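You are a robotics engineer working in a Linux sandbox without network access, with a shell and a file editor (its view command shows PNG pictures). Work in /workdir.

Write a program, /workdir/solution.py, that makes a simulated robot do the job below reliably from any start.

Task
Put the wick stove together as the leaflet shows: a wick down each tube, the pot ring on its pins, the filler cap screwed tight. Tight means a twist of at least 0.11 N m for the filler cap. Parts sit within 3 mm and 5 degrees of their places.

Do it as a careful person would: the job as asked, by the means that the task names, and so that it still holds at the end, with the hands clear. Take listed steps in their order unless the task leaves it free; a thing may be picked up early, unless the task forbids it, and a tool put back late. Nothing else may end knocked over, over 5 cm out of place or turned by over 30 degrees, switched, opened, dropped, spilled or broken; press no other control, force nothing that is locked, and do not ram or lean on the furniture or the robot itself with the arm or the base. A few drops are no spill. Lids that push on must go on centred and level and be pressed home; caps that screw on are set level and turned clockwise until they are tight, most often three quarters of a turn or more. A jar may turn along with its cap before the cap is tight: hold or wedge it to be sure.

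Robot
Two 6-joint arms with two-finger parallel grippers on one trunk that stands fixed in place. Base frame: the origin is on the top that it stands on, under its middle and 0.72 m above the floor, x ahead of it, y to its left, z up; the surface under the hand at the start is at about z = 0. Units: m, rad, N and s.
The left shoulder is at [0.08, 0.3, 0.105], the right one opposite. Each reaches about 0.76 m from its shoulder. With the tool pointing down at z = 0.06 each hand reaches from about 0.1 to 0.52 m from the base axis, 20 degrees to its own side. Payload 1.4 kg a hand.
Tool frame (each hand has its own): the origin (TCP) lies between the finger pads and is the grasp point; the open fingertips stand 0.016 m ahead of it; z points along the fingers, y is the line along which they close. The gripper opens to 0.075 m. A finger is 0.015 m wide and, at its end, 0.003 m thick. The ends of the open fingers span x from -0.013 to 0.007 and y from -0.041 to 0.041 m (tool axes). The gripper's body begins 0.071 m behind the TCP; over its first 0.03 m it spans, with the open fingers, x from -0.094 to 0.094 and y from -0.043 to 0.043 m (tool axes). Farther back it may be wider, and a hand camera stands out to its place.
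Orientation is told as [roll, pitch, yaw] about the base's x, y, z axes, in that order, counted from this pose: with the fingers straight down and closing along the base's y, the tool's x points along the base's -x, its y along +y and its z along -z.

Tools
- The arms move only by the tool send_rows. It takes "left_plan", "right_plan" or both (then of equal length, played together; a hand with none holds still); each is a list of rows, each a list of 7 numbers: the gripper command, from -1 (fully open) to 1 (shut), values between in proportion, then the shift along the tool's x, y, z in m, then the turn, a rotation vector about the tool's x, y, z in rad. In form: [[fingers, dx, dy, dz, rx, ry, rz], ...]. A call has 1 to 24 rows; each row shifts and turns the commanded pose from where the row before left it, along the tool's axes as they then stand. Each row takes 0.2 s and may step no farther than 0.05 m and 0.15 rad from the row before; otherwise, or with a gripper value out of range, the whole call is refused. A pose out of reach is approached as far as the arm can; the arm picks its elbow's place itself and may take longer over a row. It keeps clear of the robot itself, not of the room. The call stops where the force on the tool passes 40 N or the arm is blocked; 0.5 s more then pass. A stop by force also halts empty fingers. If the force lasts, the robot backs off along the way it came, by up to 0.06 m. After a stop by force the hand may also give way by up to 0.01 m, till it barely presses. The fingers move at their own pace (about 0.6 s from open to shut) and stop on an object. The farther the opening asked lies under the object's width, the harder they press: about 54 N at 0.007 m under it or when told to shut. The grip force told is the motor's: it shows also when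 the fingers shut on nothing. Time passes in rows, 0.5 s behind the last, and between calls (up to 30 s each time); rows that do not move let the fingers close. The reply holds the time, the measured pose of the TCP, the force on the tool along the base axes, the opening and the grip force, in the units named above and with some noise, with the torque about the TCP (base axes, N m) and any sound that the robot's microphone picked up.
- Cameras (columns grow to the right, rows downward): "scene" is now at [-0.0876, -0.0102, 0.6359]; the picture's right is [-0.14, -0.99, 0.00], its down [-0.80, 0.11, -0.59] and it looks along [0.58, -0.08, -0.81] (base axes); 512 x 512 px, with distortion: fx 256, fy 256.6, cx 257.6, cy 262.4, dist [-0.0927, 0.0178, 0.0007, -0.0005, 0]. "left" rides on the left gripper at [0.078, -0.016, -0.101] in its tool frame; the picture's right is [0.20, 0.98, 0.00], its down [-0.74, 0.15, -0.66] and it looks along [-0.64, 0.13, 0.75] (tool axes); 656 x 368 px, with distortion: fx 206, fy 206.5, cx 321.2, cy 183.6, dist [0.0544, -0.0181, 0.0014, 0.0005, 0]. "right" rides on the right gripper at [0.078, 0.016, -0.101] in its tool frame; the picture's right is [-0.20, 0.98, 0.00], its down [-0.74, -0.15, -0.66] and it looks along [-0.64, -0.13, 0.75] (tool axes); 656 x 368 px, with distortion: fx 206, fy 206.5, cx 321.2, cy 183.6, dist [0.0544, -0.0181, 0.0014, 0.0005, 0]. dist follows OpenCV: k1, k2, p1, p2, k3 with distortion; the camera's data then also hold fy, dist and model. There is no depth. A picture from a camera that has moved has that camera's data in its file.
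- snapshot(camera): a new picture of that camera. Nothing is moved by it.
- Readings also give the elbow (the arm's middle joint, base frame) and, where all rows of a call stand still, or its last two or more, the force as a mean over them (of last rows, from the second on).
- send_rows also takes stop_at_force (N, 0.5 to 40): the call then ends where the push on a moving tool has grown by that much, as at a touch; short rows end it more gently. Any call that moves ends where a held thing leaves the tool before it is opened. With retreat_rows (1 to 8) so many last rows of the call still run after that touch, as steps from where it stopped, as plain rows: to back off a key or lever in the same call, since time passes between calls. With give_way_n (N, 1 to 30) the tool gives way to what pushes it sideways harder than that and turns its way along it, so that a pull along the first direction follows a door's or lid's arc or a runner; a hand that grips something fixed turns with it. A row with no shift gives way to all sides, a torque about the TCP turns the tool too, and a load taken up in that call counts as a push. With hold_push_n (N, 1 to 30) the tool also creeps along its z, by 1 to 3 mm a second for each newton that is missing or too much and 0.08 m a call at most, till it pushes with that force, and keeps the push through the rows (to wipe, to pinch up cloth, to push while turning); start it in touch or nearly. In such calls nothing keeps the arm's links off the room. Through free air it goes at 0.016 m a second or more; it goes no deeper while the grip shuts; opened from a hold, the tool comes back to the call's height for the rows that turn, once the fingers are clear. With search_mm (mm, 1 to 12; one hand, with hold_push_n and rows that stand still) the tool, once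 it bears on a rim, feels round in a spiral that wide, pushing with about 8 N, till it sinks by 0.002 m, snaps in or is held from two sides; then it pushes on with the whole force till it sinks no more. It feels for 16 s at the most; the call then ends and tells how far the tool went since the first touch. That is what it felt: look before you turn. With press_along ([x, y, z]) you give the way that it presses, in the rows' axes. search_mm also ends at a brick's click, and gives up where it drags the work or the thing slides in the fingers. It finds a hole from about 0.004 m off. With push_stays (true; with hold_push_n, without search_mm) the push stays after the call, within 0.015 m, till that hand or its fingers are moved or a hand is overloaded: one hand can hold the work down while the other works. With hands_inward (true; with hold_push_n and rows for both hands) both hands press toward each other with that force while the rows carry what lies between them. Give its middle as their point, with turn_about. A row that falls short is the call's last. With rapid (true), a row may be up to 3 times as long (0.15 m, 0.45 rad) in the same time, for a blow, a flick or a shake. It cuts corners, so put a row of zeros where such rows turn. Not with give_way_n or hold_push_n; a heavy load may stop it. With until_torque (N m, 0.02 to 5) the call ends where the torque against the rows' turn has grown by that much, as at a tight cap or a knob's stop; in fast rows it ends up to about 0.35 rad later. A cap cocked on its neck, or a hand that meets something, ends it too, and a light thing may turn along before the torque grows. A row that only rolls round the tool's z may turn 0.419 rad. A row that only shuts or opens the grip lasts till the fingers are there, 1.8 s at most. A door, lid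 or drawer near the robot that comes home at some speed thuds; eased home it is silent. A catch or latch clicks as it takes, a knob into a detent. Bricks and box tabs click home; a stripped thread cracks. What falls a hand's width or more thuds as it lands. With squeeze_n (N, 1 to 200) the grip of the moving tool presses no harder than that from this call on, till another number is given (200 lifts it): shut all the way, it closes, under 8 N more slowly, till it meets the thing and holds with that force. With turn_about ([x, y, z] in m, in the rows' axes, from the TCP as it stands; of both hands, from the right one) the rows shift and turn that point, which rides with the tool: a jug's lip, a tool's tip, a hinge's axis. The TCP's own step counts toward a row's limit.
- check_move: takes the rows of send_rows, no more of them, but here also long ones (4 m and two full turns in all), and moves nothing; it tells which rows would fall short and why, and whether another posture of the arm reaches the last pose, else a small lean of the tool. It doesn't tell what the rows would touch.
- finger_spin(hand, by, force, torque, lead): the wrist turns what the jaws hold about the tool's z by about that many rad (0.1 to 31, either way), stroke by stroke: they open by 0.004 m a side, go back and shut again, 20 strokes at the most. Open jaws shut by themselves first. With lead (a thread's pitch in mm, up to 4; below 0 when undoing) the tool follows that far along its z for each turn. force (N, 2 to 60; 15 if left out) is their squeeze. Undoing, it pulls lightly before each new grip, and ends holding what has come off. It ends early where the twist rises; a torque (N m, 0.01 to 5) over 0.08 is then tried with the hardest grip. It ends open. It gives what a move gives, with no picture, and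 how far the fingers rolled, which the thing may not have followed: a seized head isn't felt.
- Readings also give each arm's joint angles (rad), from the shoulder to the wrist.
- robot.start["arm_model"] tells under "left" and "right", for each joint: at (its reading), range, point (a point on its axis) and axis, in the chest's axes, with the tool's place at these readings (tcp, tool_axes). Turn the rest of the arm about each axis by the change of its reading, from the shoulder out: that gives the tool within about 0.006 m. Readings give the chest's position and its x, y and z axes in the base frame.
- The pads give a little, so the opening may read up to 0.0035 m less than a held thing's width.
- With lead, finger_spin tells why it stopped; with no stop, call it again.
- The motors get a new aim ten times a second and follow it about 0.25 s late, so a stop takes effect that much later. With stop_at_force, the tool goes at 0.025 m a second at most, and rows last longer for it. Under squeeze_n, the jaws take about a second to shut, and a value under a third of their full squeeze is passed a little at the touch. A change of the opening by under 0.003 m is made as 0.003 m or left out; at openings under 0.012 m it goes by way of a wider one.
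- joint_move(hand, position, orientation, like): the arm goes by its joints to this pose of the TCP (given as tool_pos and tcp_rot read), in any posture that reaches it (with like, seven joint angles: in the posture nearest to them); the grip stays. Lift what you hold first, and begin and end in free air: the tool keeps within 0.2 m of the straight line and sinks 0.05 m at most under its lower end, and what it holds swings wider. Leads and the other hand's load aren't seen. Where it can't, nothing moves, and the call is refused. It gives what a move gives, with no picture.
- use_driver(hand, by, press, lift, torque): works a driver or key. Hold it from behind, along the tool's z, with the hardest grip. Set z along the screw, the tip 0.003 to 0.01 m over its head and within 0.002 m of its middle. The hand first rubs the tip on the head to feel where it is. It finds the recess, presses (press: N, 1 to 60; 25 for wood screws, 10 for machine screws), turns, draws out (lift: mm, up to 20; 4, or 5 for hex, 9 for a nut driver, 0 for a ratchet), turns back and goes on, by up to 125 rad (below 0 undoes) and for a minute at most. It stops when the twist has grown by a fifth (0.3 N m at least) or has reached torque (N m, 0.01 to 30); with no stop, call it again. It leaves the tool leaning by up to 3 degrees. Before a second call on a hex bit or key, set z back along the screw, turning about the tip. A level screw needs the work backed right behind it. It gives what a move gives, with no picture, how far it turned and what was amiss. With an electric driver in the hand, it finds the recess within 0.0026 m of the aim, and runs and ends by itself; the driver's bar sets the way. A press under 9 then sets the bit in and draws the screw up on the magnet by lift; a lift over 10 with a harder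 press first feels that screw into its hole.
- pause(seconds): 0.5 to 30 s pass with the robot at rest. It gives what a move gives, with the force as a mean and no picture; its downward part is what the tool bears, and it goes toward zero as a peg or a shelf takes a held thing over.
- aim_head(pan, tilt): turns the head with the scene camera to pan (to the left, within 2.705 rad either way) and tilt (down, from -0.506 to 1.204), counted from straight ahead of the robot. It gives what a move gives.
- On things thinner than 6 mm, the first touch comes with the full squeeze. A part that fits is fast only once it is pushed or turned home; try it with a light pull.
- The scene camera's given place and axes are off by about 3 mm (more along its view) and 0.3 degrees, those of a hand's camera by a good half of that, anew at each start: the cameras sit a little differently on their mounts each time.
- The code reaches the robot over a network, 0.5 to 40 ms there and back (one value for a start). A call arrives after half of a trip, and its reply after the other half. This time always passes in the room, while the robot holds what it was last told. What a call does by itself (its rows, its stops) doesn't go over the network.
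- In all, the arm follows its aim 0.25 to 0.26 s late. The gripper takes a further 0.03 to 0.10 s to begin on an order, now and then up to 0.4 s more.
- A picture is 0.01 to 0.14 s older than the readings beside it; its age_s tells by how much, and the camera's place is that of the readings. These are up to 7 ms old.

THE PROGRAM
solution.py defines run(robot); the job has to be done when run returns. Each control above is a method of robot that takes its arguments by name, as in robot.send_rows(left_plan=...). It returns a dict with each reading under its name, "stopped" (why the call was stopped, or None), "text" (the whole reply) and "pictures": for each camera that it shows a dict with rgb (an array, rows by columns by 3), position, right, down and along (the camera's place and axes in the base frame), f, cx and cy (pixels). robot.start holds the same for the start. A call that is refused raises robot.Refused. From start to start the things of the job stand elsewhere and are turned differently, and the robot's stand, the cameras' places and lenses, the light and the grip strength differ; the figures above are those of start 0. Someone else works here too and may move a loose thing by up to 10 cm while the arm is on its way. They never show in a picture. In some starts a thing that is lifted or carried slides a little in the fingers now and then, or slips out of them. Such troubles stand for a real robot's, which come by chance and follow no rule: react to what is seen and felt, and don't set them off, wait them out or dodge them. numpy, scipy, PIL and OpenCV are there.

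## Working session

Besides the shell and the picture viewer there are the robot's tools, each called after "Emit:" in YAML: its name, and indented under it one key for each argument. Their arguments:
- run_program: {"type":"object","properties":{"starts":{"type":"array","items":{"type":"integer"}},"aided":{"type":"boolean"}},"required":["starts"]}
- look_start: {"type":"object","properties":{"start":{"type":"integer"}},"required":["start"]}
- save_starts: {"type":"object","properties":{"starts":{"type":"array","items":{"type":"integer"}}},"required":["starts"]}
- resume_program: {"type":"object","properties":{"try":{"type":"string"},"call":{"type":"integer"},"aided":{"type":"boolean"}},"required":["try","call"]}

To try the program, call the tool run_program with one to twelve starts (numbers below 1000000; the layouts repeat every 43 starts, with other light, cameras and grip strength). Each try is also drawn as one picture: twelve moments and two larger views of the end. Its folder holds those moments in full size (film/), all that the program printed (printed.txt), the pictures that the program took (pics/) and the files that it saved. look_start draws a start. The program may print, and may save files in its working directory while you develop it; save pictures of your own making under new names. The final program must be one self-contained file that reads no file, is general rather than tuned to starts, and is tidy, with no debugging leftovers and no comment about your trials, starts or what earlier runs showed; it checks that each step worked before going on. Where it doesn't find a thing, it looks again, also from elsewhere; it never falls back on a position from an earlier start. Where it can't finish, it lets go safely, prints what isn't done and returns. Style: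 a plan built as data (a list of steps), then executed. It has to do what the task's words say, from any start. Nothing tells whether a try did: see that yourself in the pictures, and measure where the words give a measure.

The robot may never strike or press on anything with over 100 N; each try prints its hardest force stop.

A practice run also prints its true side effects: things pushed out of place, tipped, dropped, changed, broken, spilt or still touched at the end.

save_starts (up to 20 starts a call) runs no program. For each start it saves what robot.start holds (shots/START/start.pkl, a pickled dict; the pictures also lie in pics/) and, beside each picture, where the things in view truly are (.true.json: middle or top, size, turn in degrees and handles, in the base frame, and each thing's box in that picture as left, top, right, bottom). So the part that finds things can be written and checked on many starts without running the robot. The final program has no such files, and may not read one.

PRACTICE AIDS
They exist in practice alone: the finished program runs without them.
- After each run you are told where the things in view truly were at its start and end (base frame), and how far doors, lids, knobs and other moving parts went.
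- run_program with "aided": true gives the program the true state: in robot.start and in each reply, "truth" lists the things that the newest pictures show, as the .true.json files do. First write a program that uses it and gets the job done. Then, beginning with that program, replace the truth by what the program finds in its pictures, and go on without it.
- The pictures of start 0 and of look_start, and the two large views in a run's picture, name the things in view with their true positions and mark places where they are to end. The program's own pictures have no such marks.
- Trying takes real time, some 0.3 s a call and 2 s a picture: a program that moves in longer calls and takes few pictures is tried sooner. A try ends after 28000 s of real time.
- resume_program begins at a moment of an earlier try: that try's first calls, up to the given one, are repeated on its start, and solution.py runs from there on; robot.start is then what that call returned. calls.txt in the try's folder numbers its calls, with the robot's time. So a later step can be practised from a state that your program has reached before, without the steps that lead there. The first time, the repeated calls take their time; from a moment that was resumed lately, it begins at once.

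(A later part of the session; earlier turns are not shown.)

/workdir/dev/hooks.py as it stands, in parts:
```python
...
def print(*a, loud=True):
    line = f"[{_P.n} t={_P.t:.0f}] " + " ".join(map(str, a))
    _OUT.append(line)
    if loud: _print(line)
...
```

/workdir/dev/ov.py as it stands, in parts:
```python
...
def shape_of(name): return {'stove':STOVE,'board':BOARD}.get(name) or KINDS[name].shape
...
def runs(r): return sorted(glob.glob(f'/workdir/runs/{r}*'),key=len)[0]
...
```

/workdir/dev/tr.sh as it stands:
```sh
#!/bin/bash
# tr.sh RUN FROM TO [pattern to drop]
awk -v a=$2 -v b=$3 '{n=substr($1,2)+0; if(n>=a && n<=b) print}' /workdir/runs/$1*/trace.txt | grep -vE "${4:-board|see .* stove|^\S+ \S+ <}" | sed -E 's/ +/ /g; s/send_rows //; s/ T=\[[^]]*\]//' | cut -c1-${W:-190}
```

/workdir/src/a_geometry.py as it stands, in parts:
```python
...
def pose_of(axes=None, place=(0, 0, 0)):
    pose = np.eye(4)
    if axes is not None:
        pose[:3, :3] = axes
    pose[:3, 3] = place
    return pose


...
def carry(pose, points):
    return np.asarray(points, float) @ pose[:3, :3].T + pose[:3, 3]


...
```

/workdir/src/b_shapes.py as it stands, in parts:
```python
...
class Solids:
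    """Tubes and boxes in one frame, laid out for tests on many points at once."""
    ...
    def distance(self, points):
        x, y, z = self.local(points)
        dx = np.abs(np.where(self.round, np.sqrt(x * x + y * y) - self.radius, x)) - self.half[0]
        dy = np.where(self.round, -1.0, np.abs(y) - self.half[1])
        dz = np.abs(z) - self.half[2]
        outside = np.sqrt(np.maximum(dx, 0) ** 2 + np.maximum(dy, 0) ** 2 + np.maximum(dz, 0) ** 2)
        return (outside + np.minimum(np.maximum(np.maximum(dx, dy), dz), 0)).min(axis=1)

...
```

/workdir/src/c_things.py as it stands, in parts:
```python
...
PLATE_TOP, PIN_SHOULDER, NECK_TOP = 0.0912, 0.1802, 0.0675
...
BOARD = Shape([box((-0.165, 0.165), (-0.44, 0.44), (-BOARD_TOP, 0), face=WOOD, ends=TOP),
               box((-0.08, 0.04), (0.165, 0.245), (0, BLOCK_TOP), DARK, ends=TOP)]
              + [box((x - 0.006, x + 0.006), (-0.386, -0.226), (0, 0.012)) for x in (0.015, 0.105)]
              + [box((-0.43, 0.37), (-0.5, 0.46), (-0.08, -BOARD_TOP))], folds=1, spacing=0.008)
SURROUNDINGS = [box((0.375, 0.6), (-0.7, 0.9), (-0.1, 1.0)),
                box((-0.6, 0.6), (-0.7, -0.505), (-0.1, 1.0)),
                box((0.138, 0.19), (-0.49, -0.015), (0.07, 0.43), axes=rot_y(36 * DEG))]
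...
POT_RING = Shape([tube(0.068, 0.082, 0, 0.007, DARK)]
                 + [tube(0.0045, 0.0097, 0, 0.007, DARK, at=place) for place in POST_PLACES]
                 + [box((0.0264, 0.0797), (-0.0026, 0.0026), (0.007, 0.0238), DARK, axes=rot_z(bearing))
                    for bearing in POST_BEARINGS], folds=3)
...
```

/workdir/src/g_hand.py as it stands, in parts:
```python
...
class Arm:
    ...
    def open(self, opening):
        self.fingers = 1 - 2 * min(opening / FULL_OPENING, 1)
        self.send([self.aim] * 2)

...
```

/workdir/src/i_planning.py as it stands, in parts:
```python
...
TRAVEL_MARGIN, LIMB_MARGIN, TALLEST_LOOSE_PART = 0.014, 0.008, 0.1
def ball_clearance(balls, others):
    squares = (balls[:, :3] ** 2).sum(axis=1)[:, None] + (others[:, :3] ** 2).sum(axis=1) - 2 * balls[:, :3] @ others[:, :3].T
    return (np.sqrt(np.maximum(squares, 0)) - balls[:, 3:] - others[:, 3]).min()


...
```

```bash
cd /workdir; grep -n "UNSETTLED\|borne_out\|3 \* twist\|LONGEST_STROKE, 6" solution.py; python3 -c "import solution" && echo ok
```

```text
904:SHIFTED, UNSETTLED, PUSHED = doubt(10, 6, 4), doubt(1.5, 3, 5), doubt(8, 0, 0, 5)
983:            slack = UNSETTLED if part.parent is self.stove or part.shape is WICK else SHIFTED
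1275:    borne_out = [candidate for candidate in found if candidate.witnesses >= (1 if len(looks) < 3 else 2)]
1276:    if borne_out:
1277:        return max(borne_out, key=lambda candidate: candidate.evidence)
1520:        tools += [turned(move.setting, -angle * UP, seat_of(bench, step)[:3, 3]) for angle in np.linspace(0, LONGEST_STROKE, 6)]
1667:    while len(felt) * 2.5 * DEG < room_to_turn and felt[-1] < 3 * twist:
1671:    return felt[-1] >= 3 * twist
ok
```

Emit:
run_program:
  starts: [5,0,1,6,16,27]
  aided: true

```text
start 5: the program ran to its end; ended at 769 s after 495 calls; force stops 0; side effects: none; picture: runs/022_start5/film.png
truly, at the start (base frame, m): waxed wick middle [0.34, 0.195, 0.044], turned -90.0 degrees; waxed wick middle [0.38, 0.195, 0.044], turned -90.0 degrees; waxed wick middle [0.3, 0.155, 0.044], turned -90.0 degrees; waxed wick middle [0.34, 0.155, 0.044], turned -90.0 degrees; waxed wick middle [0.38, 0.155, 0.044], turned -90.0 degrees; inner sleeve middle [0.513, 0.058, 0.053], turned -40.0 degrees; outer sleeve middle [0.203, 0.187, 0.055], turned 54.0 degrees; wind shield middle [0.489, 0.289, 0.043], turned 57.0 degrees; flame spreader middle [0.237, -0.277, 0.028], turned -143.0 degrees; pot ring middle [0.42, -0.336, 0.039], turned -90.0 degrees; filler cap middle [0.277, -0.438, 0.024], turned 162.0 degrees; wick stove leaflet middle [0.633, -0.273, 0.133], turned -90.0 degrees; stove tank middle [0.315, -0.041, 0.111], turned -90.0 degrees; wick board middle [0.36, -0.03, 0.022], turned -90.0 degrees
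truly, at the end (base frame, m): inner sleeve middle [0.315, -0.021, 0.143], turned -64.0 degrees; outer sleeve middle [0.315, -0.021, 0.145], turned 15.0 degrees; wind shield middle [0.315, -0.02, 0.133], turned -15.0 degrees; flame spreader middle [0.315, -0.021, 0.186], turned -73.0 degrees; pot ring middle [0.307, -0.024, 0.207], turned 30.0 degrees; filler cap middle [0.315, -0.148, 0.082], turned -179.0 degrees; wick stove leaflet middle [0.633, -0.273, 0.133], turned -90.0 degrees; stove tank middle [0.315, -0.041, 0.111], turned -90.0 degrees; wick board middle [0.36, -0.03, 0.022], turned -90.0 degrees
[487 t=755] twist on the cap: 0.48 N m
[495 t=769] the stove is put together
[495 t=769] finished; cpu 154

start 0: the program ran to its end; ended at 923 s after 564 calls; force stops 0; side effects: none; picture: runs/022_start0/film.png
truly, at the start (base frame, m): waxed wick middle [0.3, 0.145, 0.044], turned -90.0 degrees; waxed wick middle [0.34, 0.145, 0.044], turned -90.0 degrees; waxed wick middle [0.38, 0.145, 0.044], turned -90.0 degrees; waxed wick middle [0.3, 0.105, 0.044], turned -90.0 degrees; waxed wick middle [0.34, 0.105, 0.044], turned -90.0 degrees; waxed wick middle [0.38, 0.105, 0.044], turned -90.0 degrees; inner sleeve middle [0.595, 0.071, 0.029], turned -94.0 degrees; outer sleeve middle [0.231, 0.229, 0.055], turned -112.0 degrees; wind shield middle [0.485, 0.269, 0.043], turned 60.0 degrees; flame spreader middle [0.224, -0.451, 0.028], turned -84.0 degrees; pot ring middle [0.42, -0.386, 0.039], turned -90.0 degrees; filler cap middle [0.295, -0.421, 0.024], turned -40.0 degrees; wick stove leaflet middle [0.628, -0.34, 0.133], turned -90.0 degrees; stove tank middle [0.315, -0.091, 0.111], turned -90.0 degrees; wick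 board middle [0.36, -0.08, 0.022], turned -90.0 degrees
truly, at the end (base frame, m): inner sleeve middle [0.315, -0.07, 0.143], turned -146.0 degrees; outer sleeve middle [0.314, -0.071, 0.145], turned -135.0 degrees; wind shield middle [0.316, -0.071, 0.133], turned -14.0 degrees; flame spreader middle [0.315, -0.069, 0.186], turned 12.0 degrees; pot ring middle [0.306, -0.074, 0.207], turned 30.0 degrees; filler cap middle [0.314, -0.199, 0.082], turned 143.0 degrees; stove tank middle [0.315, -0.091, 0.111], turned -90.0 degrees; wick stove leaflet middle [0.628, -0.34, 0.133], turned -90.0 degrees; wick board middle [0.36, -0.08, 0.022], turned -90.0 degrees
[140 t=285] setback: the wick isn't to be seen in the hand
[360 t=591] setback: the left arm stopped: fell behind
[557 t=910] twist on the cap: 0.39 N m
[564 t=923] the stove is put together
[564 t=923] finished; cpu 194

start 1: the program ran to its end; ended at 514 s after 323 calls; force stops 0; side effects: none; picture: runs/022_start1/film.png
truly, at the start (base frame, m): waxed wick middle [0.3, 0.295, 0.044], turned -90.0 degrees; waxed wick middle [0.34, 0.295, 0.044], turned -90.0 degrees; waxed wick middle [0.38, 0.295, 0.044], turned -90.0 degrees; waxed wick middle [0.3, 0.255, 0.044], turned -90.0 degrees; waxed wick middle [0.34, 0.255, 0.044], turned -90.0 degrees; waxed wick middle [0.38, 0.255, 0.044], turned -90.0 degrees; inner sleeve middle [0.585, 0.153, 0.029], turned -94.0 degrees; outer sleeve middle [0.177, 0.359, 0.052], turned -111.0 degrees; wind shield middle [0.402, 0.41, 0.043], turned 41.0 degrees; flame spreader middle [0.215, -0.236, 0.028], turned -131.0 degrees; pot ring middle [0.42, -0.236, 0.039], turned -90.0 degrees; filler cap middle [0.145, -0.144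, 0.009], turned -111.0 degrees; wick board middle [0.36, 0.07, 0.022], turned -90.0 degrees; stove tank middle [0.315, 0.059, 0.111], turned -90.0 degrees; wick stove leaflet middle [0.628, -0.19, 0.133], turned -90.0 degrees
truly, at the end (base frame, m): waxed wick middle [0.281, 0.1, 0.094], turned -127.0 degrees; waxed wick middle [0.315, 0.041, 0.094], turned -163.0 degrees; waxed wick middle [0.315, 0.12, 0.094], turned -161.0 degrees; waxed wick middle [0.281, 0.061, 0.094], turned -173.0 degrees; inner sleeve middle [0.315, 0.08, 0.143], turned 23.0 degrees; outer sleeve middle [0.177, 0.359, 0.052], turned -111.0 degrees; wind shield middle [0.402, 0.41, 0.043], turned 41.0 degrees; flame spreader middle [0.221, -0.235, 0.028], turned -132.0 degrees; pot ring middle [0.42, -0.236, 0.039], turned -90.0 degrees; filler cap middle [0.145, -0.144, 0.009], turned -111.0 degrees; stove tank middle [0.315, 0.06, 0.111], turned -90.0 degrees; wick board middle [0.36, 0.07, 0.022], turned -90.0 degrees; wick stove leaflet middle [0.628, -0.19, 0.133], turned -90.0 degrees
[290 t=445] setback: no hand can take the flame spreader
[295 t=455] setback: no hand can take the flame spreader
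[301 t=469] setback: no hand can take the flame spreader
[306 t=478] setback: no hand can take the flame spreader
[311 t=487] setback: no hand can take the flame spreader
[316 t=496] setback: no hand can take the flame spreader
[321 t=506] setback: no hand can take the flame spreader
[323 t=514] not done: flame spreader, wind shield, outer sleeve, pot ring, filler cap
[323 t=514] finished; cpu 156

start 6: the program ran to its end; ended at 170 s after 45 calls; force stops 0; side effects: none; picture: runs/022_start6/film.png
truly, at the start (base frame, m): waxed wick middle [0.3, 0.195, 0.044], turned -90.0 degrees; waxed wick middle [0.34, 0.195, 0.044], turned -90.0 degrees; waxed wick middle [0.38, 0.195, 0.044], turned -90.0 degrees; waxed wick middle [0.3, 0.155, 0.044], turned -90.0 degrees; waxed wick middle [0.34, 0.155, 0.044], turned -90.0 degrees; waxed wick middle [0.38, 0.155, 0.044], turned -90.0 degrees; inner sleeve middle [0.581, 0.01, 0.029], turned 87.0 degrees; outer sleeve middle [0.207, 0.189, 0.055], turned 38.0 degrees; wind shield middle [0.534, 0.351, 0.039], turned 77.0 degrees; flame spreader middle [0.232, -0.41, 0.028], turned -102.0 degrees; pot ring middle [0.42, -0.336, 0.039], turned -90.0 degrees; filler cap middle [0.174, -0.195, 0.015], turned -99.0 degrees; wick stove leaflet middle [0.628, -0.29, 0.133], turned -90.0 degrees; stove tank middle [0.315, -0.041, 0.111], turned -90.0 degrees; wick board middle [0.36, -0.03, 0.022], turned -90.0 degrees
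truly, at the end (base frame, m): waxed wick middle [0.3, 0.195, 0.044], turned -90.0 degrees; waxed wick middle [0.34, 0.195, 0.044], turned -90.0 degrees; waxed wick middle [0.38, 0.195, 0.044], turned -90.0 degrees; waxed wick middle [0.3, 0.155, 0.044], turned -90.0 degrees; waxed wick middle [0.34, 0.155, 0.044], turned -90.0 degrees; waxed wick middle [0.38, 0.155, 0.044], turned -90.0 degrees; inner sleeve middle [0.581, 0.01, 0.029], turned 87.0 degrees; outer sleeve middle [0.207, 0.189, 0.055], turned 38.0 degrees; wind shield middle [0.534, 0.351, 0.039], turned 77.0 degrees; flame spreader middle [0.232, -0.41, 0.028], turned -102.0 degrees; pot ring middle [0.42, -0.336, 0.039], turned -90.0 degrees; filler cap middle [0.174, -0.195, 0.015], turned -99.0 degrees; stove tank middle [0.315, -0.041, 0.111], turned -90.0 degrees; wick board middle [0.36, -0.03, 0.022], turned -90.0 degrees; wick stove leaflet middle [0.628, -0.29, 0.133], turned -90.0 degrees
[45 t=170] setback: the wick isn't where it was
[45 t=170] Traceback (most recent call last):
  File "solution.py", line 1926, in run
    _run(_P(robot))
    ~~~~^^^^^^^^^^^
  File "solution.py", line 1851, in run
    while to_do and carry_out(bench, to_do[0], loose):
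                    ~~~~~~~~~^^^^^^^^^^^^^^^^^^^^^^^^
  File "solution.py", line 1833, in carry_out
    if not persist(bench, lambda first: fit_part(bench, part, step, at_once=first and step.name == "wick")):
           ~~~~~~~^^^^^^^^^^^^^^^^^^^^^^^^^^^^^^^^^^^^^^^^^^^^^^^^^^^^^^^^^^^^^^^^^^^^^^^^^^^^^^^^^^^^^^^^^
  File "solution.py", line 1822, in persist
    recover(bench)
    ~~~~~~~^^^^^^^
  File "solution.py", line 1912, in g
    try: return f(*a, **k)
                ~^^^^^^^^^
  File "solution.py", line 1812, in recover
    release(bench, arm)
    ~~~~~~~^^^^^^^^^^^^
  File "solution.py", line 1573, in release
    arm.open(arm.hold.grip.opening)
             ^^^^^^^^^^^^^
AttributeError: 'NoneType' object has no attribute 'grip'

[45 t=170] finished; cpu 111

start 16: the program ran to its end; ended at 816 s after 556 calls; force stops 0; side effects: none; picture: runs/022_start16/film.png
truly, at the start (base frame, m): waxed wick middle [0.3, 0.195, 0.044], turned -90.0 degrees; waxed wick middle [0.34, 0.195, 0.044], turned -90.0 degrees; waxed wick middle [0.38, 0.195, 0.044], turned -90.0 degrees; waxed wick middle [0.34, 0.155, 0.044], turned -90.0 degrees; waxed wick middle [0.38, 0.155, 0.044], turned -90.0 degrees; inner sleeve middle [0.487, 0.043, 0.053], turned -105.0 degrees; outer sleeve middle [0.278, 0.374, 0.055], turned -101.0 degrees; wind shield middle [0.467, 0.35, 0.043], turned -45.0 degrees; pot ring middle [0.42, -0.336, 0.039], turned -90.0 degrees; filler cap middle [0.183, -0.185, 0.016], turned 5.0 degrees; wick stove leaflet middle [0.628, -0.29, 0.133], turned -90.0 degrees; stove tank middle [0.315, -0.041, 0.111], turned -90.0 degrees; wick board middle [0.36, -0.03, 0.022], turned -90.0 degrees
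truly, at the end (base frame, m): inner sleeve middle [0.315, -0.02, 0.143], turned -115.0 degrees; outer sleeve middle [0.315, -0.019, 0.145], turned -160.0 degrees; wind shield middle [0.316, -0.021, 0.133], turned -127.0 degrees; flame spreader middle [0.316, -0.02, 0.186], turned 24.0 degrees; pot ring middle [0.307, -0.025, 0.207], turned 30.0 degrees; filler cap middle [0.315, -0.148, 0.083], turned 161.0 degrees; wick stove leaflet middle [0.628, -0.29, 0.133], turned -90.0 degrees; stove tank middle [0.315, -0.041, 0.111], turned -90.0 degrees; wick board middle [0.36, -0.03, 0.022], turned -90.0 degrees
[540 t=790] setback: the cap doesn't get tight
[543 t=792] setback: the right arm has no room
[545 t=795] setback: the right arm has no room
[547 t=797] setback: the right arm has no room
[549 t=800] setback: the right arm has no room
[551 t=802] setback: the right arm has no room
[553 t=805] setback: the right arm has no room
[556 t=816] not done: filler cap
[556 t=816] finished; cpu 167

start 27: the program ran to its end; ended at 700 s after 480 calls; force stops 0; side effects: ks grate is still touched; picture: runs/022_start27/film.png
truly, at the start (base frame, m): waxed wick middle [0.34, 0.195, 0.044], turned -90.0 degrees; waxed wick middle [0.38, 0.195, 0.044], turned -90.0 degrees; waxed wick middle [0.34, 0.155, 0.044], turned -90.0 degrees; waxed wick middle [0.38, 0.155, 0.044], turned -90.0 degrees; inner sleeve middle [0.576, 0.093, 0.029], turned 92.0 degrees; outer sleeve middle [0.22, 0.365, 0.055], turned 135.0 degrees; wind shield middle [0.507, 0.282, 0.043], turned -83.0 degrees; flame spreader middle [0.251, -0.29, 0.028], turned 83.0 degrees; pot ring middle [0.42, -0.336, 0.039], turned -90.0 degrees; filler cap middle [0.177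, -0.245, 0.009], turned -68.0 degrees; wick stove leaflet middle [0.628, -0.29, 0.133], turned -90.0 degrees; stove tank middle [0.315, -0.041, 0.111], turned -90.0 degrees; wick board middle [0.36, -0.03, 0.022], turned -90.0 degrees
truly, at the end (base frame, m): waxed wick middle [0.314, 0.068, 0.119], turned -30.0 degrees; waxed wick middle [0.277, 0.063, 0.11], turned -111.0 degrees; inner sleeve middle [0.289, 0.028, 0.16], turned 104.0 degrees; outer sleeve middle [0.279, 0.033, 0.171], turned 130.0 degrees; wind shield middle [0.291, 0.029, 0.151], turned -116.0 degrees; flame spreader middle [0.172, -0.13, 0.02], turned 111.0 degrees; pot ring middle [0.352, -0.051, 0.242], turned 17.0 degrees; filler cap middle [0.177, -0.245, 0.009], turned -68.0 degrees; stove tank middle [0.31, 0.015, 0.132], turned -52.0 degrees; wick board middle [0.36, -0.03, 0.022], turned -90.0 degrees; wick stove leaflet middle [0.628, -0.29, 0.133], turned -90.0 degrees
[153 t=276] setback: the left arm stopped: fell behind
[157 t=281] setback: the left arm stopped: fell behind
[462 t=682] setback: the right arm stopped: fell behind
[465 t=683] setback: the stove isn't to be seen
[468 t=686] setback: the stove isn't to be seen
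[471 t=690] setback: the stove isn't to be seen
[474 t=693] setback: the stove isn't to be seen
[477 t=696] setback: the stove isn't to be seen
[480 t=700] setback: the stove isn't to be seen
[480 t=700] Traceback (most recent call last):
  File "solution.py", line 1926, in run
    _run(_P(robot))
    ~~~~^^^^^^^^^^^
  File "solution.py", line 1854, in run
    persist(bench, lambda _: clear_hands(bench))
    ~~~~~~~^^^^^^^^^^^^^^^^^^^^^^^^^^^^^^^^^^^^^
  File "solution.py", line 1823, in persist
    attempt(count == 0)
    ~~~~~~~^^^^^^^^^^^^
  File "solution.py", line 1854, in <lambda>
    persist(bench, lambda _: clear_hands(bench))
                             ~~~~~~~~~~~^^^^^^^
  File "solution.py", line 1842, in clear_hands
    put_aside(bench, arm)
    ~~~~~~~~~^^^^^^^^^^^^
  File "solution.py", line 1912, in g
    try: return f(*a, **k)
                ~^^^^^^^^^
  File "solution.py", line 1609, in put_aside
    move = best_detour(bench, arm.load, [Move(0, arm, arm.hold, None, None)], moves)
  File "solution.py", line 1477, in best_detour
    for frame in frames[:30 if tilt_of(frames[0]) < 0.1 else 8]:
                                       ~~~~~~^^^
IndexError: list index out of range

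[480 t=700] finished; cpu 179
```

```bash
cd /workdir; W=330 dev/tr.sh 022_start27 445 463 'board|^\S+ \S+ <'; echo; W=420 dev/tr.sh 022_start27 148 160 'board|see .* stove|^\S+ \S+ <'
```

```text
[445 t=654] right rows=21 p=[ 0.3328 -0.4226 0.1681] F=[-1.4, 1.0, -0.5] w=0.0341 g=0.2 
[446 t=654] see right stove: None moved 0.0mm 0.0deg
[446 t=654] candidate pot ring: ev 83 wit 1 at [ 0.419 -0.345 0.04 ] tilt 0 looks 1
[447 t=658] right rows=11 p=[ 0.4447 -0.2112 0.1711] F=[-1.0, -0.9, 0.1] w=0.0341 g=0.1 
[448 t=658] see right stove: None moved 0.0mm 0.0deg
[448 t=658] candidate pot ring: ev 196 wit 2 at [ 0.419 -0.345 0.039] tilt 0 looks 2
[448 t=658] off_seat pot ring: side 341.5 up -167.4 tilt 0.3
[448 t=658] > post_watch pot ring pot ring 
[449 t=661] left rows=10 p=[0.2731 0.0434 0.2742] F=[-0.1, 0.2, -0.3] w=0.018 g=0.0 
[449 t=661] move pot ring right cost 2.2 lean 0 grip (-0.04, 0, 0.015) from [ 0.419 -0.345 0.039] tilt 0
[449 t=661] > take pot ring 
[450 t=662] right rows=2 p=[ 0.4449 -0.2109 0.1712] F=[0.4, -0.1, 0.3] w=0.0201 g=0.1 
[451 t=665] right rows=12 p=[ 0.4242 -0.3008 0.0918] F=[-0.5, 0.6, -0.5] w=0.0201 g=0.0 
[452 t=665] see right stove: None moved 0.0mm 0.0deg
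[452 t=665] see right pot ring: True 0.57/337 0.57/337 moved 2.0mm 0.3deg | err [-0.9 -1.1 1. ] tilt 0/0 z [0.027, 0.051]
[453 t=667] right rows=4 p=[ 0.4185 -0.3049 0.07 ] F=[1.6, 1.0, -0.4] w=0.0201 g=0.1 
[454 t=667] see right stove: None moved 0.0mm 0.0deg
[454 t=667] see right pot ring: True 0.58/323 0.58/323 moved 0.6mm 0.2deg | err [-0.7 -1.2 1. ] tilt 0/0 z [0.027, 0.051]
[455 t=668] right rows=5 p=[ 0.4189 -0.3053 0.0456] F=[2.2, 0.3, 1.7] w=0.0201 g=0.1 
[456 t=670] right rows=3 p=[ 0.4178 -0.3053 0.044 ] F=[-0.1, -0.5, -0.2] w=0.0201 g=0.1 
[457 t=671] right rows=3 p=[ 0.4182 -0.3053 0.0442] F=[-1.6, -0.3, 0.4] w=0.0201 g=0.0 
[458 t=672] right rows=3 p=[ 0.4201 -0.304 0.0451] F=[-2.4, -0.5, 0.3] w=0.0201 g=0.1 
[459 t=674] right rows=4 p=[ 0.4197 -0.303 0.0447] F=[-0.1, 0.3, 0.2] w=0.0056 g=59.8 {'squeeze_n': 50} 
[460 t=676] right rows=6 p=[ 0.4192 -0.3017 0.0802] F=[-0.4, -0.2, -3.8] w=0.0056 g=60.2 
[461 t=676] see right stove: None moved 0.0mm 0.0deg
[461 t=676] see right pot ring: True 0.68/275 0.68/275 moved 0.9mm 0.3deg | err [-1.2 -0.1 1.8] tilt 1/1 z [0.06, 0.088]
[461 t=676] > set_down right pot ring pot ring 
[462 t=682] right rows=24 p=[ 0.318 -0.051 0.2492] F=[9.0, -2.0, -1.1] w=0.0059 g=59.9 
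[462 t=682] setback: the right arm stopped: fell behind
[462 t=682] > recover 
[463 t=683] left rows=2 p=[0.2728 0.0433 0.2739] F=[1.0, -0.8, 0.4] w=0.018 g=0.1 

[148 t=268] see left wick: True 0.74/35 0.68/40 moved 0.1mm 0.0deg | err [-0.2 -6.3 -5.1] tilt 0/2 z [0.114, 0.172]
[149 t=268] see right wick: False 0.26/24 moved 0.0mm 0.0deg
[149 t=268] off_seat wick: side 0.6 up 43.4 tilt 0.3
[149 t=268] off_seat wick: side 0.6 up 43.4 tilt 0.3
[150 t=270] left rows=5 p=[ 0.2793 -0.0394 0.1673] F=[0.9, -0.9, -0.4] w=0.0068 g=50.6 
[150 t=270] off_seat wick: side 0.9 up 34.7 tilt 0.4
[151 t=271] left rows=3 p=[ 0.279 -0.0393 0.1668] F=[1.4, -1.2, 1.2] w=0.0068 g=50.8 
[151 t=271] off_seat wick: side 0.8 up 34.2 tilt 0.3
[151 t=271] off_seat wick: side 0.8 up 34.2 tilt 0.3
[152 t=274] left rows=8 p=[ 0.2775 -0.0378 0.1655] F=[-2.7, 3.0, 6.9] w=0.0068 g=50.5 
[152 t=274] off_seat wick: side 1.8 up 32.9 tilt 2.9
[153 t=276] left rows=8 p=[ 0.2774 -0.0383 0.1645] F=[-1.9, 6.1, 16.5] w=0.0068 g=50.3 
[153 t=276] setback: the left arm stopped: fell behind
[153 t=276] > recover 
[154 t=276] > fit_part wick wick
[155 t=276] see left wick: True 0.57/37 moved 25.1mm 18.9deg | err [ 0.1 5.5 -17.6] tilt 17/1 z [0.105, 0.163]
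[155 t=276] > post_watch wick wick 
[156 t=280] right rows=14 p=[ 0.2769 -0.1774 0.1694] F=[-0.2, 0.3, 0.4] w=0.075 g=0.0 
[156 t=280] > set_down left wick wick 
[157 t=281] left rows=5 p=[ 0.2806 -0.0422 0.1663] F=[1.2, -0.3, 3.9] w=0.0068 g=50.3 
[157 t=281] setback: the left arm stopped: fell behind
[157 t=281] > recover 
[158 t=281] > fit_part wick wick
[159 t=281] see left wick: True 0.64/39 0.62/41 moved 3.0mm 1.0deg | err [ -0.4 9.5 -14.5] tilt 19/3 z [0.105, 0.163]
[159 t=281] > post_watch wick wick 
[159 t=281] > set_down left wick wick 
[160 t=284] left rows=4 p=[ 0.2812 -0.0435 0.179 ] F=[-1.1, 0.6, -0.9] w=0.0068 g=50.6 
```

View /workdir/runs/022_start27/film.png

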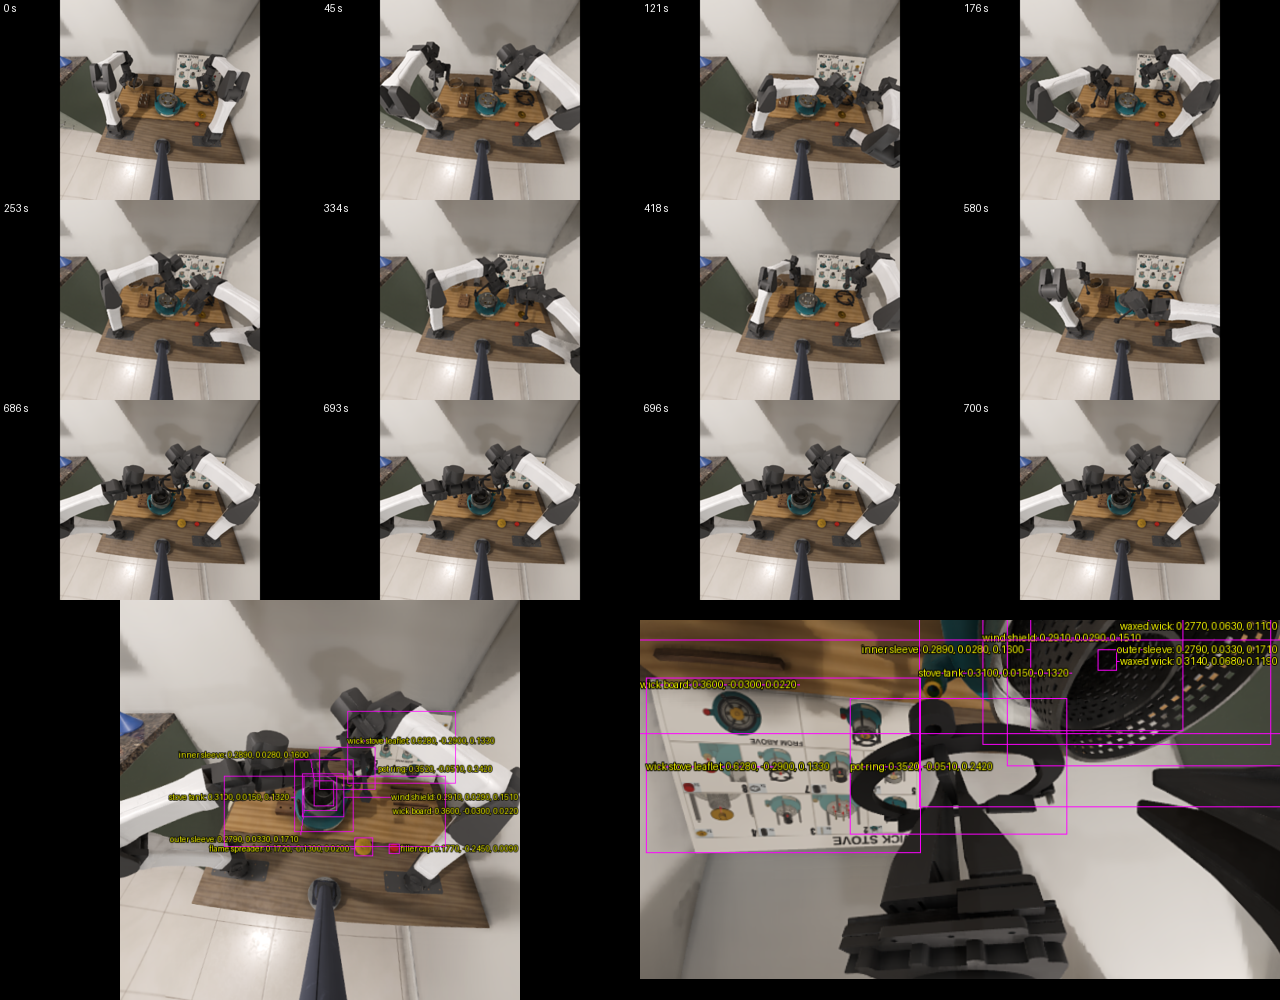

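```bash
cd /workdir; sed -n 461,463p runs/022_start27/calls.txt | cut -c1-300;  W=200 dev/tr.sh 022_start27 128 149 'board|^\S+ \S+ <' 
```

```text
461 675.6 s snapshot
462 682.1 s send_rows
463 683.0 s send_rows
[128 t=253] see right stove: True 0.62/384 0.62/384 moved 2.2mm 0.3deg
[128 t=253] see right wick: True 0.90/21 moved 5.8mm 0.4deg | err [ 0.5 -3.4 -2.1] tilt 1/1 z [0.133, 0.191]
[129 t=255] left rows=4 p=[ 0.2778 -0.0422 0.177 ] F=[0.7, -1.1, 0.7] w=0.0068 g=51.5 
[130 t=255] see left stove: True 0.68/364 0.68/364 moved 0.8mm 0.1deg
[130 t=255] see left wick: True 0.75/34 0.77/34 moved 0.2mm 0.1deg | err [-0. -2.9 -2.2] tilt 1/2 z [0.115, 0.173]
[131 t=255] see right stove: True 0.62/383 0.62/383 moved 0.1mm 0.0deg
[131 t=255] see right wick: True 0.42/22 moved 0.4mm 0.3deg | err [-0. -2.9 -2. ] tilt 1/2 z [0.115, 0.173]
[132 t=256] left rows=3 p=[ 0.2772 -0.042 0.1727] F=[0.4, -1.1, 0.3] w=0.0068 g=51.0 
[133 t=256] see left stove: True 0.68/361 0.68/361 moved 0.1mm 0.1deg
[133 t=256] see left wick: True 0.79/34 0.81/34 moved 0.1mm 0.0deg | err [ 0.1 -3. -2.5] tilt 1/2 z [0.111, 0.169]
[134 t=256] see right stove: True 0.60/379 0.60/379 moved 0.0mm 0.0deg
[134 t=256] see right wick: False 0.30/22 moved 0.0mm 0.0deg
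[134 t=256] off_seat wick: side 1.5 up 43.0 tilt 0.7
[135 t=258] left rows=3 p=[ 0.2783 -0.0432 0.1748] F=[-1.3, 1.3, -1.8] w=0.0068 g=50.7 
[136 t=259] left rows=3 p=[ 0.2784 -0.0427 0.1748] F=[0.5, -1.3, 1.2] w=0.0068 g=50.6 
[137 t=259] see left stove: True 0.68/358 0.68/358 moved 0.4mm 0.0deg
[137 t=259] see left wick: True 0.76/34 0.78/34 moved 0.1mm 0.1deg | err [ 0. -3. -2.4] tilt 0/1 z [0.113, 0.171]
[138 t=259] see right stove: True 0.62/383 0.62/383 moved 0.1mm 0.0deg
[138 t=259] see right wick: False 0.37/22 moved 0.0mm 0.0deg
[138 t=259] off_seat wick: side 0.4 up 45.1 tilt 0.1
[138 t=259] off_seat wick: side 0.4 up 45.1 tilt 0.1
[139 t=261] left rows=5 p=[ 0.2779 -0.0422 0.1668] F=[0.3, -1.5, 1.9] w=0.0068 g=51.3 
[139 t=261] off_seat wick: side 0.6 up 37.1 tilt 0.3
[140 t=262] left rows=3 p=[ 0.2782 -0.0416 0.1665] F=[0.4, -0.4, 3.0] w=0.0068 g=50.8 
[140 t=262] off_seat wick: side 0.3 up 36.8 tilt 0.5
[140 t=262] off_seat wick: side 0.3 up 36.8 tilt 0.5
[141 t=263] left rows=3 p=[ 0.2778 -0.0429 0.1813] F=[0.1, 0.2, -0.1] w=0.0068 g=50.4 
[142 t=263] see left stove: True 0.68/357 0.68/357 moved 1.1mm 0.1deg
[142 t=263] see left wick: True 0.78/34 0.78/33 moved 2.7mm 0.4deg | err [-0. -1.4 -0.2] tilt 0/1 z [0.119, 0.178]
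[143 t=263] see right stove: True 0.61/383 0.61/383 moved 0.0mm 0.0deg
[143 t=263] see right wick: True 0.87/22 moved 7.1mm 0.8deg | err [-0. -6.5 -4.8] tilt 1/1 z [0.119, 0.178]
[143 t=263] off_seat wick: side 4.2 up 48.7 tilt 0.7
[144 t=265] left rows=3 p=[ 0.278 -0.0402 0.1768] F=[1.4, -1.1, 1.5] w=0.0068 g=50.1 
[145 t=266] left rows=3 p=[ 0.2783 -0.039 0.1759] F=[0.8, -1.6, 1.7] w=0.0068 g=51.1 
[146 t=267] left rows=3 p=[ 0.2788 -0.0385 0.1759] F=[0.2, -0.7, -0.4] w=0.0068 g=50.7 
[147 t=268] left rows=3 p=[ 0.2788 -0.0385 0.176 ] F=[-0.6, -0.6, -1.0] w=0.0068 g=50.7 
[148 t=268] see left stove: True 0.67/359 0.67/359 moved 0.6mm 0.1deg
[148 t=268] see left wick: True 0.74/35 0.68/40 moved 0.1mm 0.0deg | err [-0.2 -6.3 -5.1] tilt 0/2 z [0.114, 0.172]
[149 t=268] see right stove: True 0.61/383 0.61/383 moved 0.0mm 0.0deg
[149 t=268] see right wick: False 0.26/24 moved 0.0mm 0.0deg
[149 t=268] off_seat wick: side 0.6 up 43.4 tilt 0.3
[149 t=268] off_seat wick: side 0.6 up 43.4 tilt 0.3
```

```bash
cd /workdir/dev; cat > clr.py <<'E'
from ov import *
run=runs(sys.argv[1]); L=pickle.load(open(run+'/log.pkl','rb')); n=int(sys.argv[2])
l=[l for l in L if l['n']==n][-1]; fr=dict(l['all'])
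for name,S in [('surround',Solids([(fr['board'],SURROUNDINGS)])),('board',Solids([(fr['board'],BOARD.solids)]))]:
    b=l['balls']; print(name,(S.distance(b[:,:3])-b[:,3])[len(b)//2:].min(), S.distance(carry(l['frame'],shape_of(l['name']).hull)).min())
E
python3 clr.py 022_start27 461; RAW=1 C=4 O=330 S=130 python3 ov.py 022_start27 wick 139 140 148 149
```

```text
surround 0.1154749048903159 0.048370572555025
board 0.0498943571441582 0.03562863698752881
none at 139
none at 140
```

View /workdir/view/a.png

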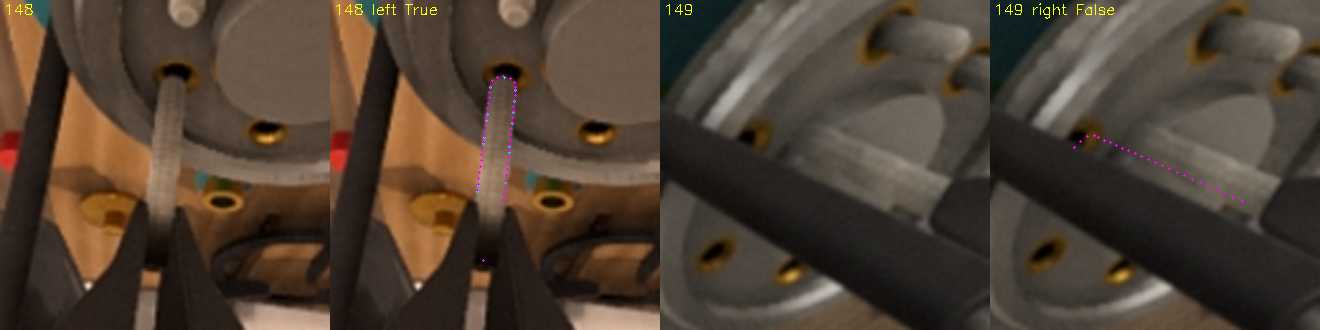

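```bash
cd /workdir/dev; cat > clr.py <<'E'
from ov import *
run=runs(sys.argv[1]); L=pickle.load(open(run+'/log.pkl','rb')); n=int(sys.argv[2])
l=[l for l in L if l['n']==n][-1]; fr=dict(l['all']); b=l['balls']; left=b[:len(b)//2]
goal=fr['stove']@pose_of(None,[0,0,PIN_SHOULDER+0.04])
h=np.insert(carry(goal,POT_RING.hull),3,0.001,axis=1)
print(ball_clearance(h,left)-LIMB_MARGIN)
E
python3 clr.py 022_start27 461; grep -n "^\[462 " ../runs/022_start27/trace.txt | cut -c1-600; for s in 0 16; do grep -n "out of reach\|fell behind" ../runs/022_start$s/trace.txt | cut -c1-330 | head -8; done
```

```text
-0.00509111950306943
1142:[462 t=682]    send_rows right rows=24 p=[ 0.318  -0.051   0.2492] F=[9.0, -2.0, -1.1] T=[0.1, -0.01, -0.69] w=0.0059 g=59.9   
1143:[462 t=682] < set_down cpu 0.9s
1144:[462 t=682] < fit_part cpu 3.9s
1145:[462 t=682] setback: the right arm stopped: fell behind
1146:[462 t=682] > recover 
909:[360 t=591]    send_rows left rows=23 p=[0.218  0.2437 0.3587] F=[0.3, -0.6, -1.4] T=[0.0, -0.03, 0.09] w=0.0182 g=0.1   ["left hand out of reach, approached as far as the arm can: row 8 (row 8: the arm can't take that pose from this posture; short by 0.008 m and 0.035 rad)"]
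912:[360 t=591] setback: the left arm stopped: fell behind
```

```bash
cd /workdir; W=170 dev/tr.sh 022_start0 126 150 'board|see .* stove|^\S+ \S+ <' | head -60; echo ======; W=200 dev/tr.sh 022_start6 36 45 'board|^\S+ \S+ <' | head -30
```

```text
[126 t=267] right rows=2 p=[ 0.3711 -0.1718 0.2129] F=[-0.7, -0.1, 0.3] w=0.0198 g=0.1 
[127 t=271] right rows=16 p=[0.3387 0.1058 0.1229] F=[-3.9, -5.9, -1.8] w=0.0198 g=0.0 
[128 t=271] see right wick: True 0.84/24 0.84/24 moved 0.2mm 0.2deg | err [-0.7 0.8 0.8] tilt 0/0 z [0.015, 0.073]
[129 t=272] right rows=4 p=[0.3359 0.1041 0.1014] F=[5.3, 6.9, 1.8] w=0.0198 g=0.1 
[130 t=272] see right wick: True 0.76/26 0.76/26 moved 0.1mm 0.1deg | err [-0.7 0.6 0.8] tilt 0/0 z [0.015, 0.073]
[131 t=274] right rows=5 p=[0.3362 0.1058 0.0755] F=[-0.9, -1.7, -0.2] w=0.0198 g=0.1 
[132 t=276] right rows=4 p=[0.3369 0.1059 0.0758] F=[1.4, 0.5, 0.0] w=0.0068 g=44.5 {'squeeze_n': 20} 
[133 t=278] right rows=7 p=[0.3383 0.1057 0.1283] F=[-0.6, -1.7, -1.0] w=0.0068 g=44.5 
[134 t=278] see right wick: True 0.72/30 0.74/30 moved 2.2mm 1.4deg | err [0.3 0.3 0.3] tilt 2/1 z [0.069, 0.127]
[134 t=278] > set_down right wick wick 
[135 t=282] right rows=14 p=[ 0.2794 -0.0915 0.1895] F=[2.4, 3.7, 1.9] w=0.0068 g=44.8 
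[136 t=282] see right wick: True 0.54/15 0.72/21 moved 12.6mm 12.0deg | err [-4.2 -1.1 -3.1] tilt 12/2 z [0.132, 0.19]
[137 t=282] see left wick: True 0.48/30 moved 11.5mm 8.4deg | err [-6.9 -2.5 4.6] tilt 20/2 z [0.132, 0.19]
[138 t=285] right rows=11 p=[ 0.2821 -0.0909 0.1704] F=[-0.4, 0.8, 0.4] w=0.0068 g=44.7 
[139 t=285] see right wick: None moved 0.0mm 0.0deg
[140 t=285] see left wick: False 0.33/33 moved 0.0mm 0.0deg
[140 t=285] setback: the wick isn't to be seen in the hand
[140 t=285] > recover 
[141 t=286] left rows=2 p=[ 0.1641 -0.0603 0.1729] F=[0.4, -0.9, 0.3] w=0.0198 g=0.0 
[142 t=286] > fit_part wick wick
[143 t=286] see right wick: None moved 0.0mm 0.0deg
[143 t=286] > post_watch wick wick 
[144 t=292] left rows=18 p=[ 0.406 -0.0308 0.2554] F=[-1.3, 0.6, -0.8] w=0.0198 g=0.0 
[144 t=292] > set_down right wick wick 
[145 t=296] right rows=20 p=[ 0.2849 -0.0953 0.1841] F=[-1.6, 1.2, -0.2] w=0.0068 g=44.4 
[146 t=296] see right wick: True 0.68/38 0.68/38 moved 7.3mm 15.4deg | err [ 4.3 -8.6 2.4] tilt 14/18 z [0.13, 0.189]
[147 t=296] see left wick: True 0.48/32 moved 8.4mm 6.7deg | err [ 0.4 0.8 -1.1] tilt 9/18 z [0.13, 0.189]
[148 t=299] right rows=6 p=[ 0.2832 -0.0968 0.1711] F=[0.8, 0.8, 1.0] w=0.0068 g=45.0 
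[149 t=299] see right wick: True 0.50/36 0.69/31 moved 6.3mm 5.0deg | err [-1. 3.8 2.5] tilt 6/11 z [0.116, 0.175]
[150 t=299] see left wick: True 0.84/30 moved 0.4mm 4.2deg | err [0.2 1.7 2.3] tilt 10/11 z [0.116, 0.175]
======
[36 t=146] right rows=8 p=[ 0.5109 -0.24 0.1826] F=[0.9, -0.4, 1.0] w=0.075 g=0.1 
[37 t=146] see right stove: None moved 0.0mm 0.0deg
[37 t=146] candidate inner sleeve: ev -16 wit 0 at [0.549 0.246 0.034] tilt 79 looks 12
[38 t=154] right rows=13 p=[0.54 0.0095 0.2027] F=[-1.1, -0.8, -0.5] w=0.075 g=0.0 
[39 t=154] see right stove: None moved 0.0mm 0.0deg
[39 t=154] candidate inner sleeve: ev 105 wit 4 at [0.584 0.007 0.029] tilt 91 looks 13
[39 t=154] > fit_part wick wick
[39 t=154] off_seat wick: side 201.0 up -49.8 tilt 0.0
[39 t=154] > post_watch wick wick 
[40 t=163] right rows=20 p=[ 0.2945 -0.1586 0.1502] F=[-0.7, 0.0, -1.0] w=0.075 g=0.1 
[40 t=163] move wick left cost 2.5 lean 30 grip (0, 0, 0.052) from [0.301 0.191 0.045] tilt 0
[40 t=163] > take wick 
[41 t=164] left rows=2 p=[0.5648 0.1589 0.1848] F=[0.3, -0.5, 0.3] w=0.0203 g=0.1 
[42 t=168] left rows=15 p=[0.3033 0.1983 0.12 ] F=[1.7, -0.9, -0.1] w=0.0203 g=0.1 
[43 t=168] see left stove: True 0.74/236 0.74/236 moved 2.0mm 0.2deg
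[43 t=168] see left wick: True 0.80/25 0.81/25 moved 0.4mm 0.2deg | err [-0.5 -0.2 0.6] tilt 0/0 z [0.015, 0.073]
[44 t=170] left rows=4 p=[0.2959 0.1979 0.0963] F=[0.0, -0.7, 1.0] w=0.0203 g=0.0 
[45 t=170] see left stove: True 0.72/217 0.72/217 moved 0.5mm 0.1deg
[45 t=170] see left wick: True 0.34/12 0.53/29 moved 17.6mm 3.9deg | err [ 0.4 0.6 18.1] tilt 4/0 z [0.015, 0.073]
[45 t=170] setback: the wick isn't where it was
[45 t=170] > recover 
[45 t=170] Traceback (most recent call last):
[45 t=170] left errors [-9.5 -3.1 0.6] [ 0.2 -0.7 0. ] [-0.25 0.77 -0.42 -1.48 -0.62 -2.01] cam [ 0.0745 -0.0141 -0.0983]
[45 t=170] right errors [ 3.3 -2.5 0.9] [-0.3 -1.3 0. ] [ 0.51 0.77 0.18 0.69 0.92 -1.51] cam [ 0.0796 0.0177 -0.1032]
[45 t=170] stove [0. 0. 0.] [0. 0. 0.]
[45 t=170] wick [-15.1 213.6 17.7] [-3.8 1.1 -0.1]
[45 t=170] wick [-15.3 174.4 0.2] [-0. -0. -0.]
[45 t=170] wick [ 24.6 214.5 0.2] [-0. -0. -0.]
[45 t=170] wick [ 24.7 174.5 0.2] [-0. -0. -0.]
[45 t=170] wick [ 64.6 214.5 0.2] [-0. -0. -0.]
```

```bash
cd /workdir/dev; RAW=1 C=6 O=250 S=110 python3 ov.py 022_start0 wick 134 136 137 140 146 147; cp ../view/a.png ../view/b.png;  RAW=1 C=4 O=330 S=110 python3 ov.py 022_start6 wick 43 45
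```

```text
(no output)
```

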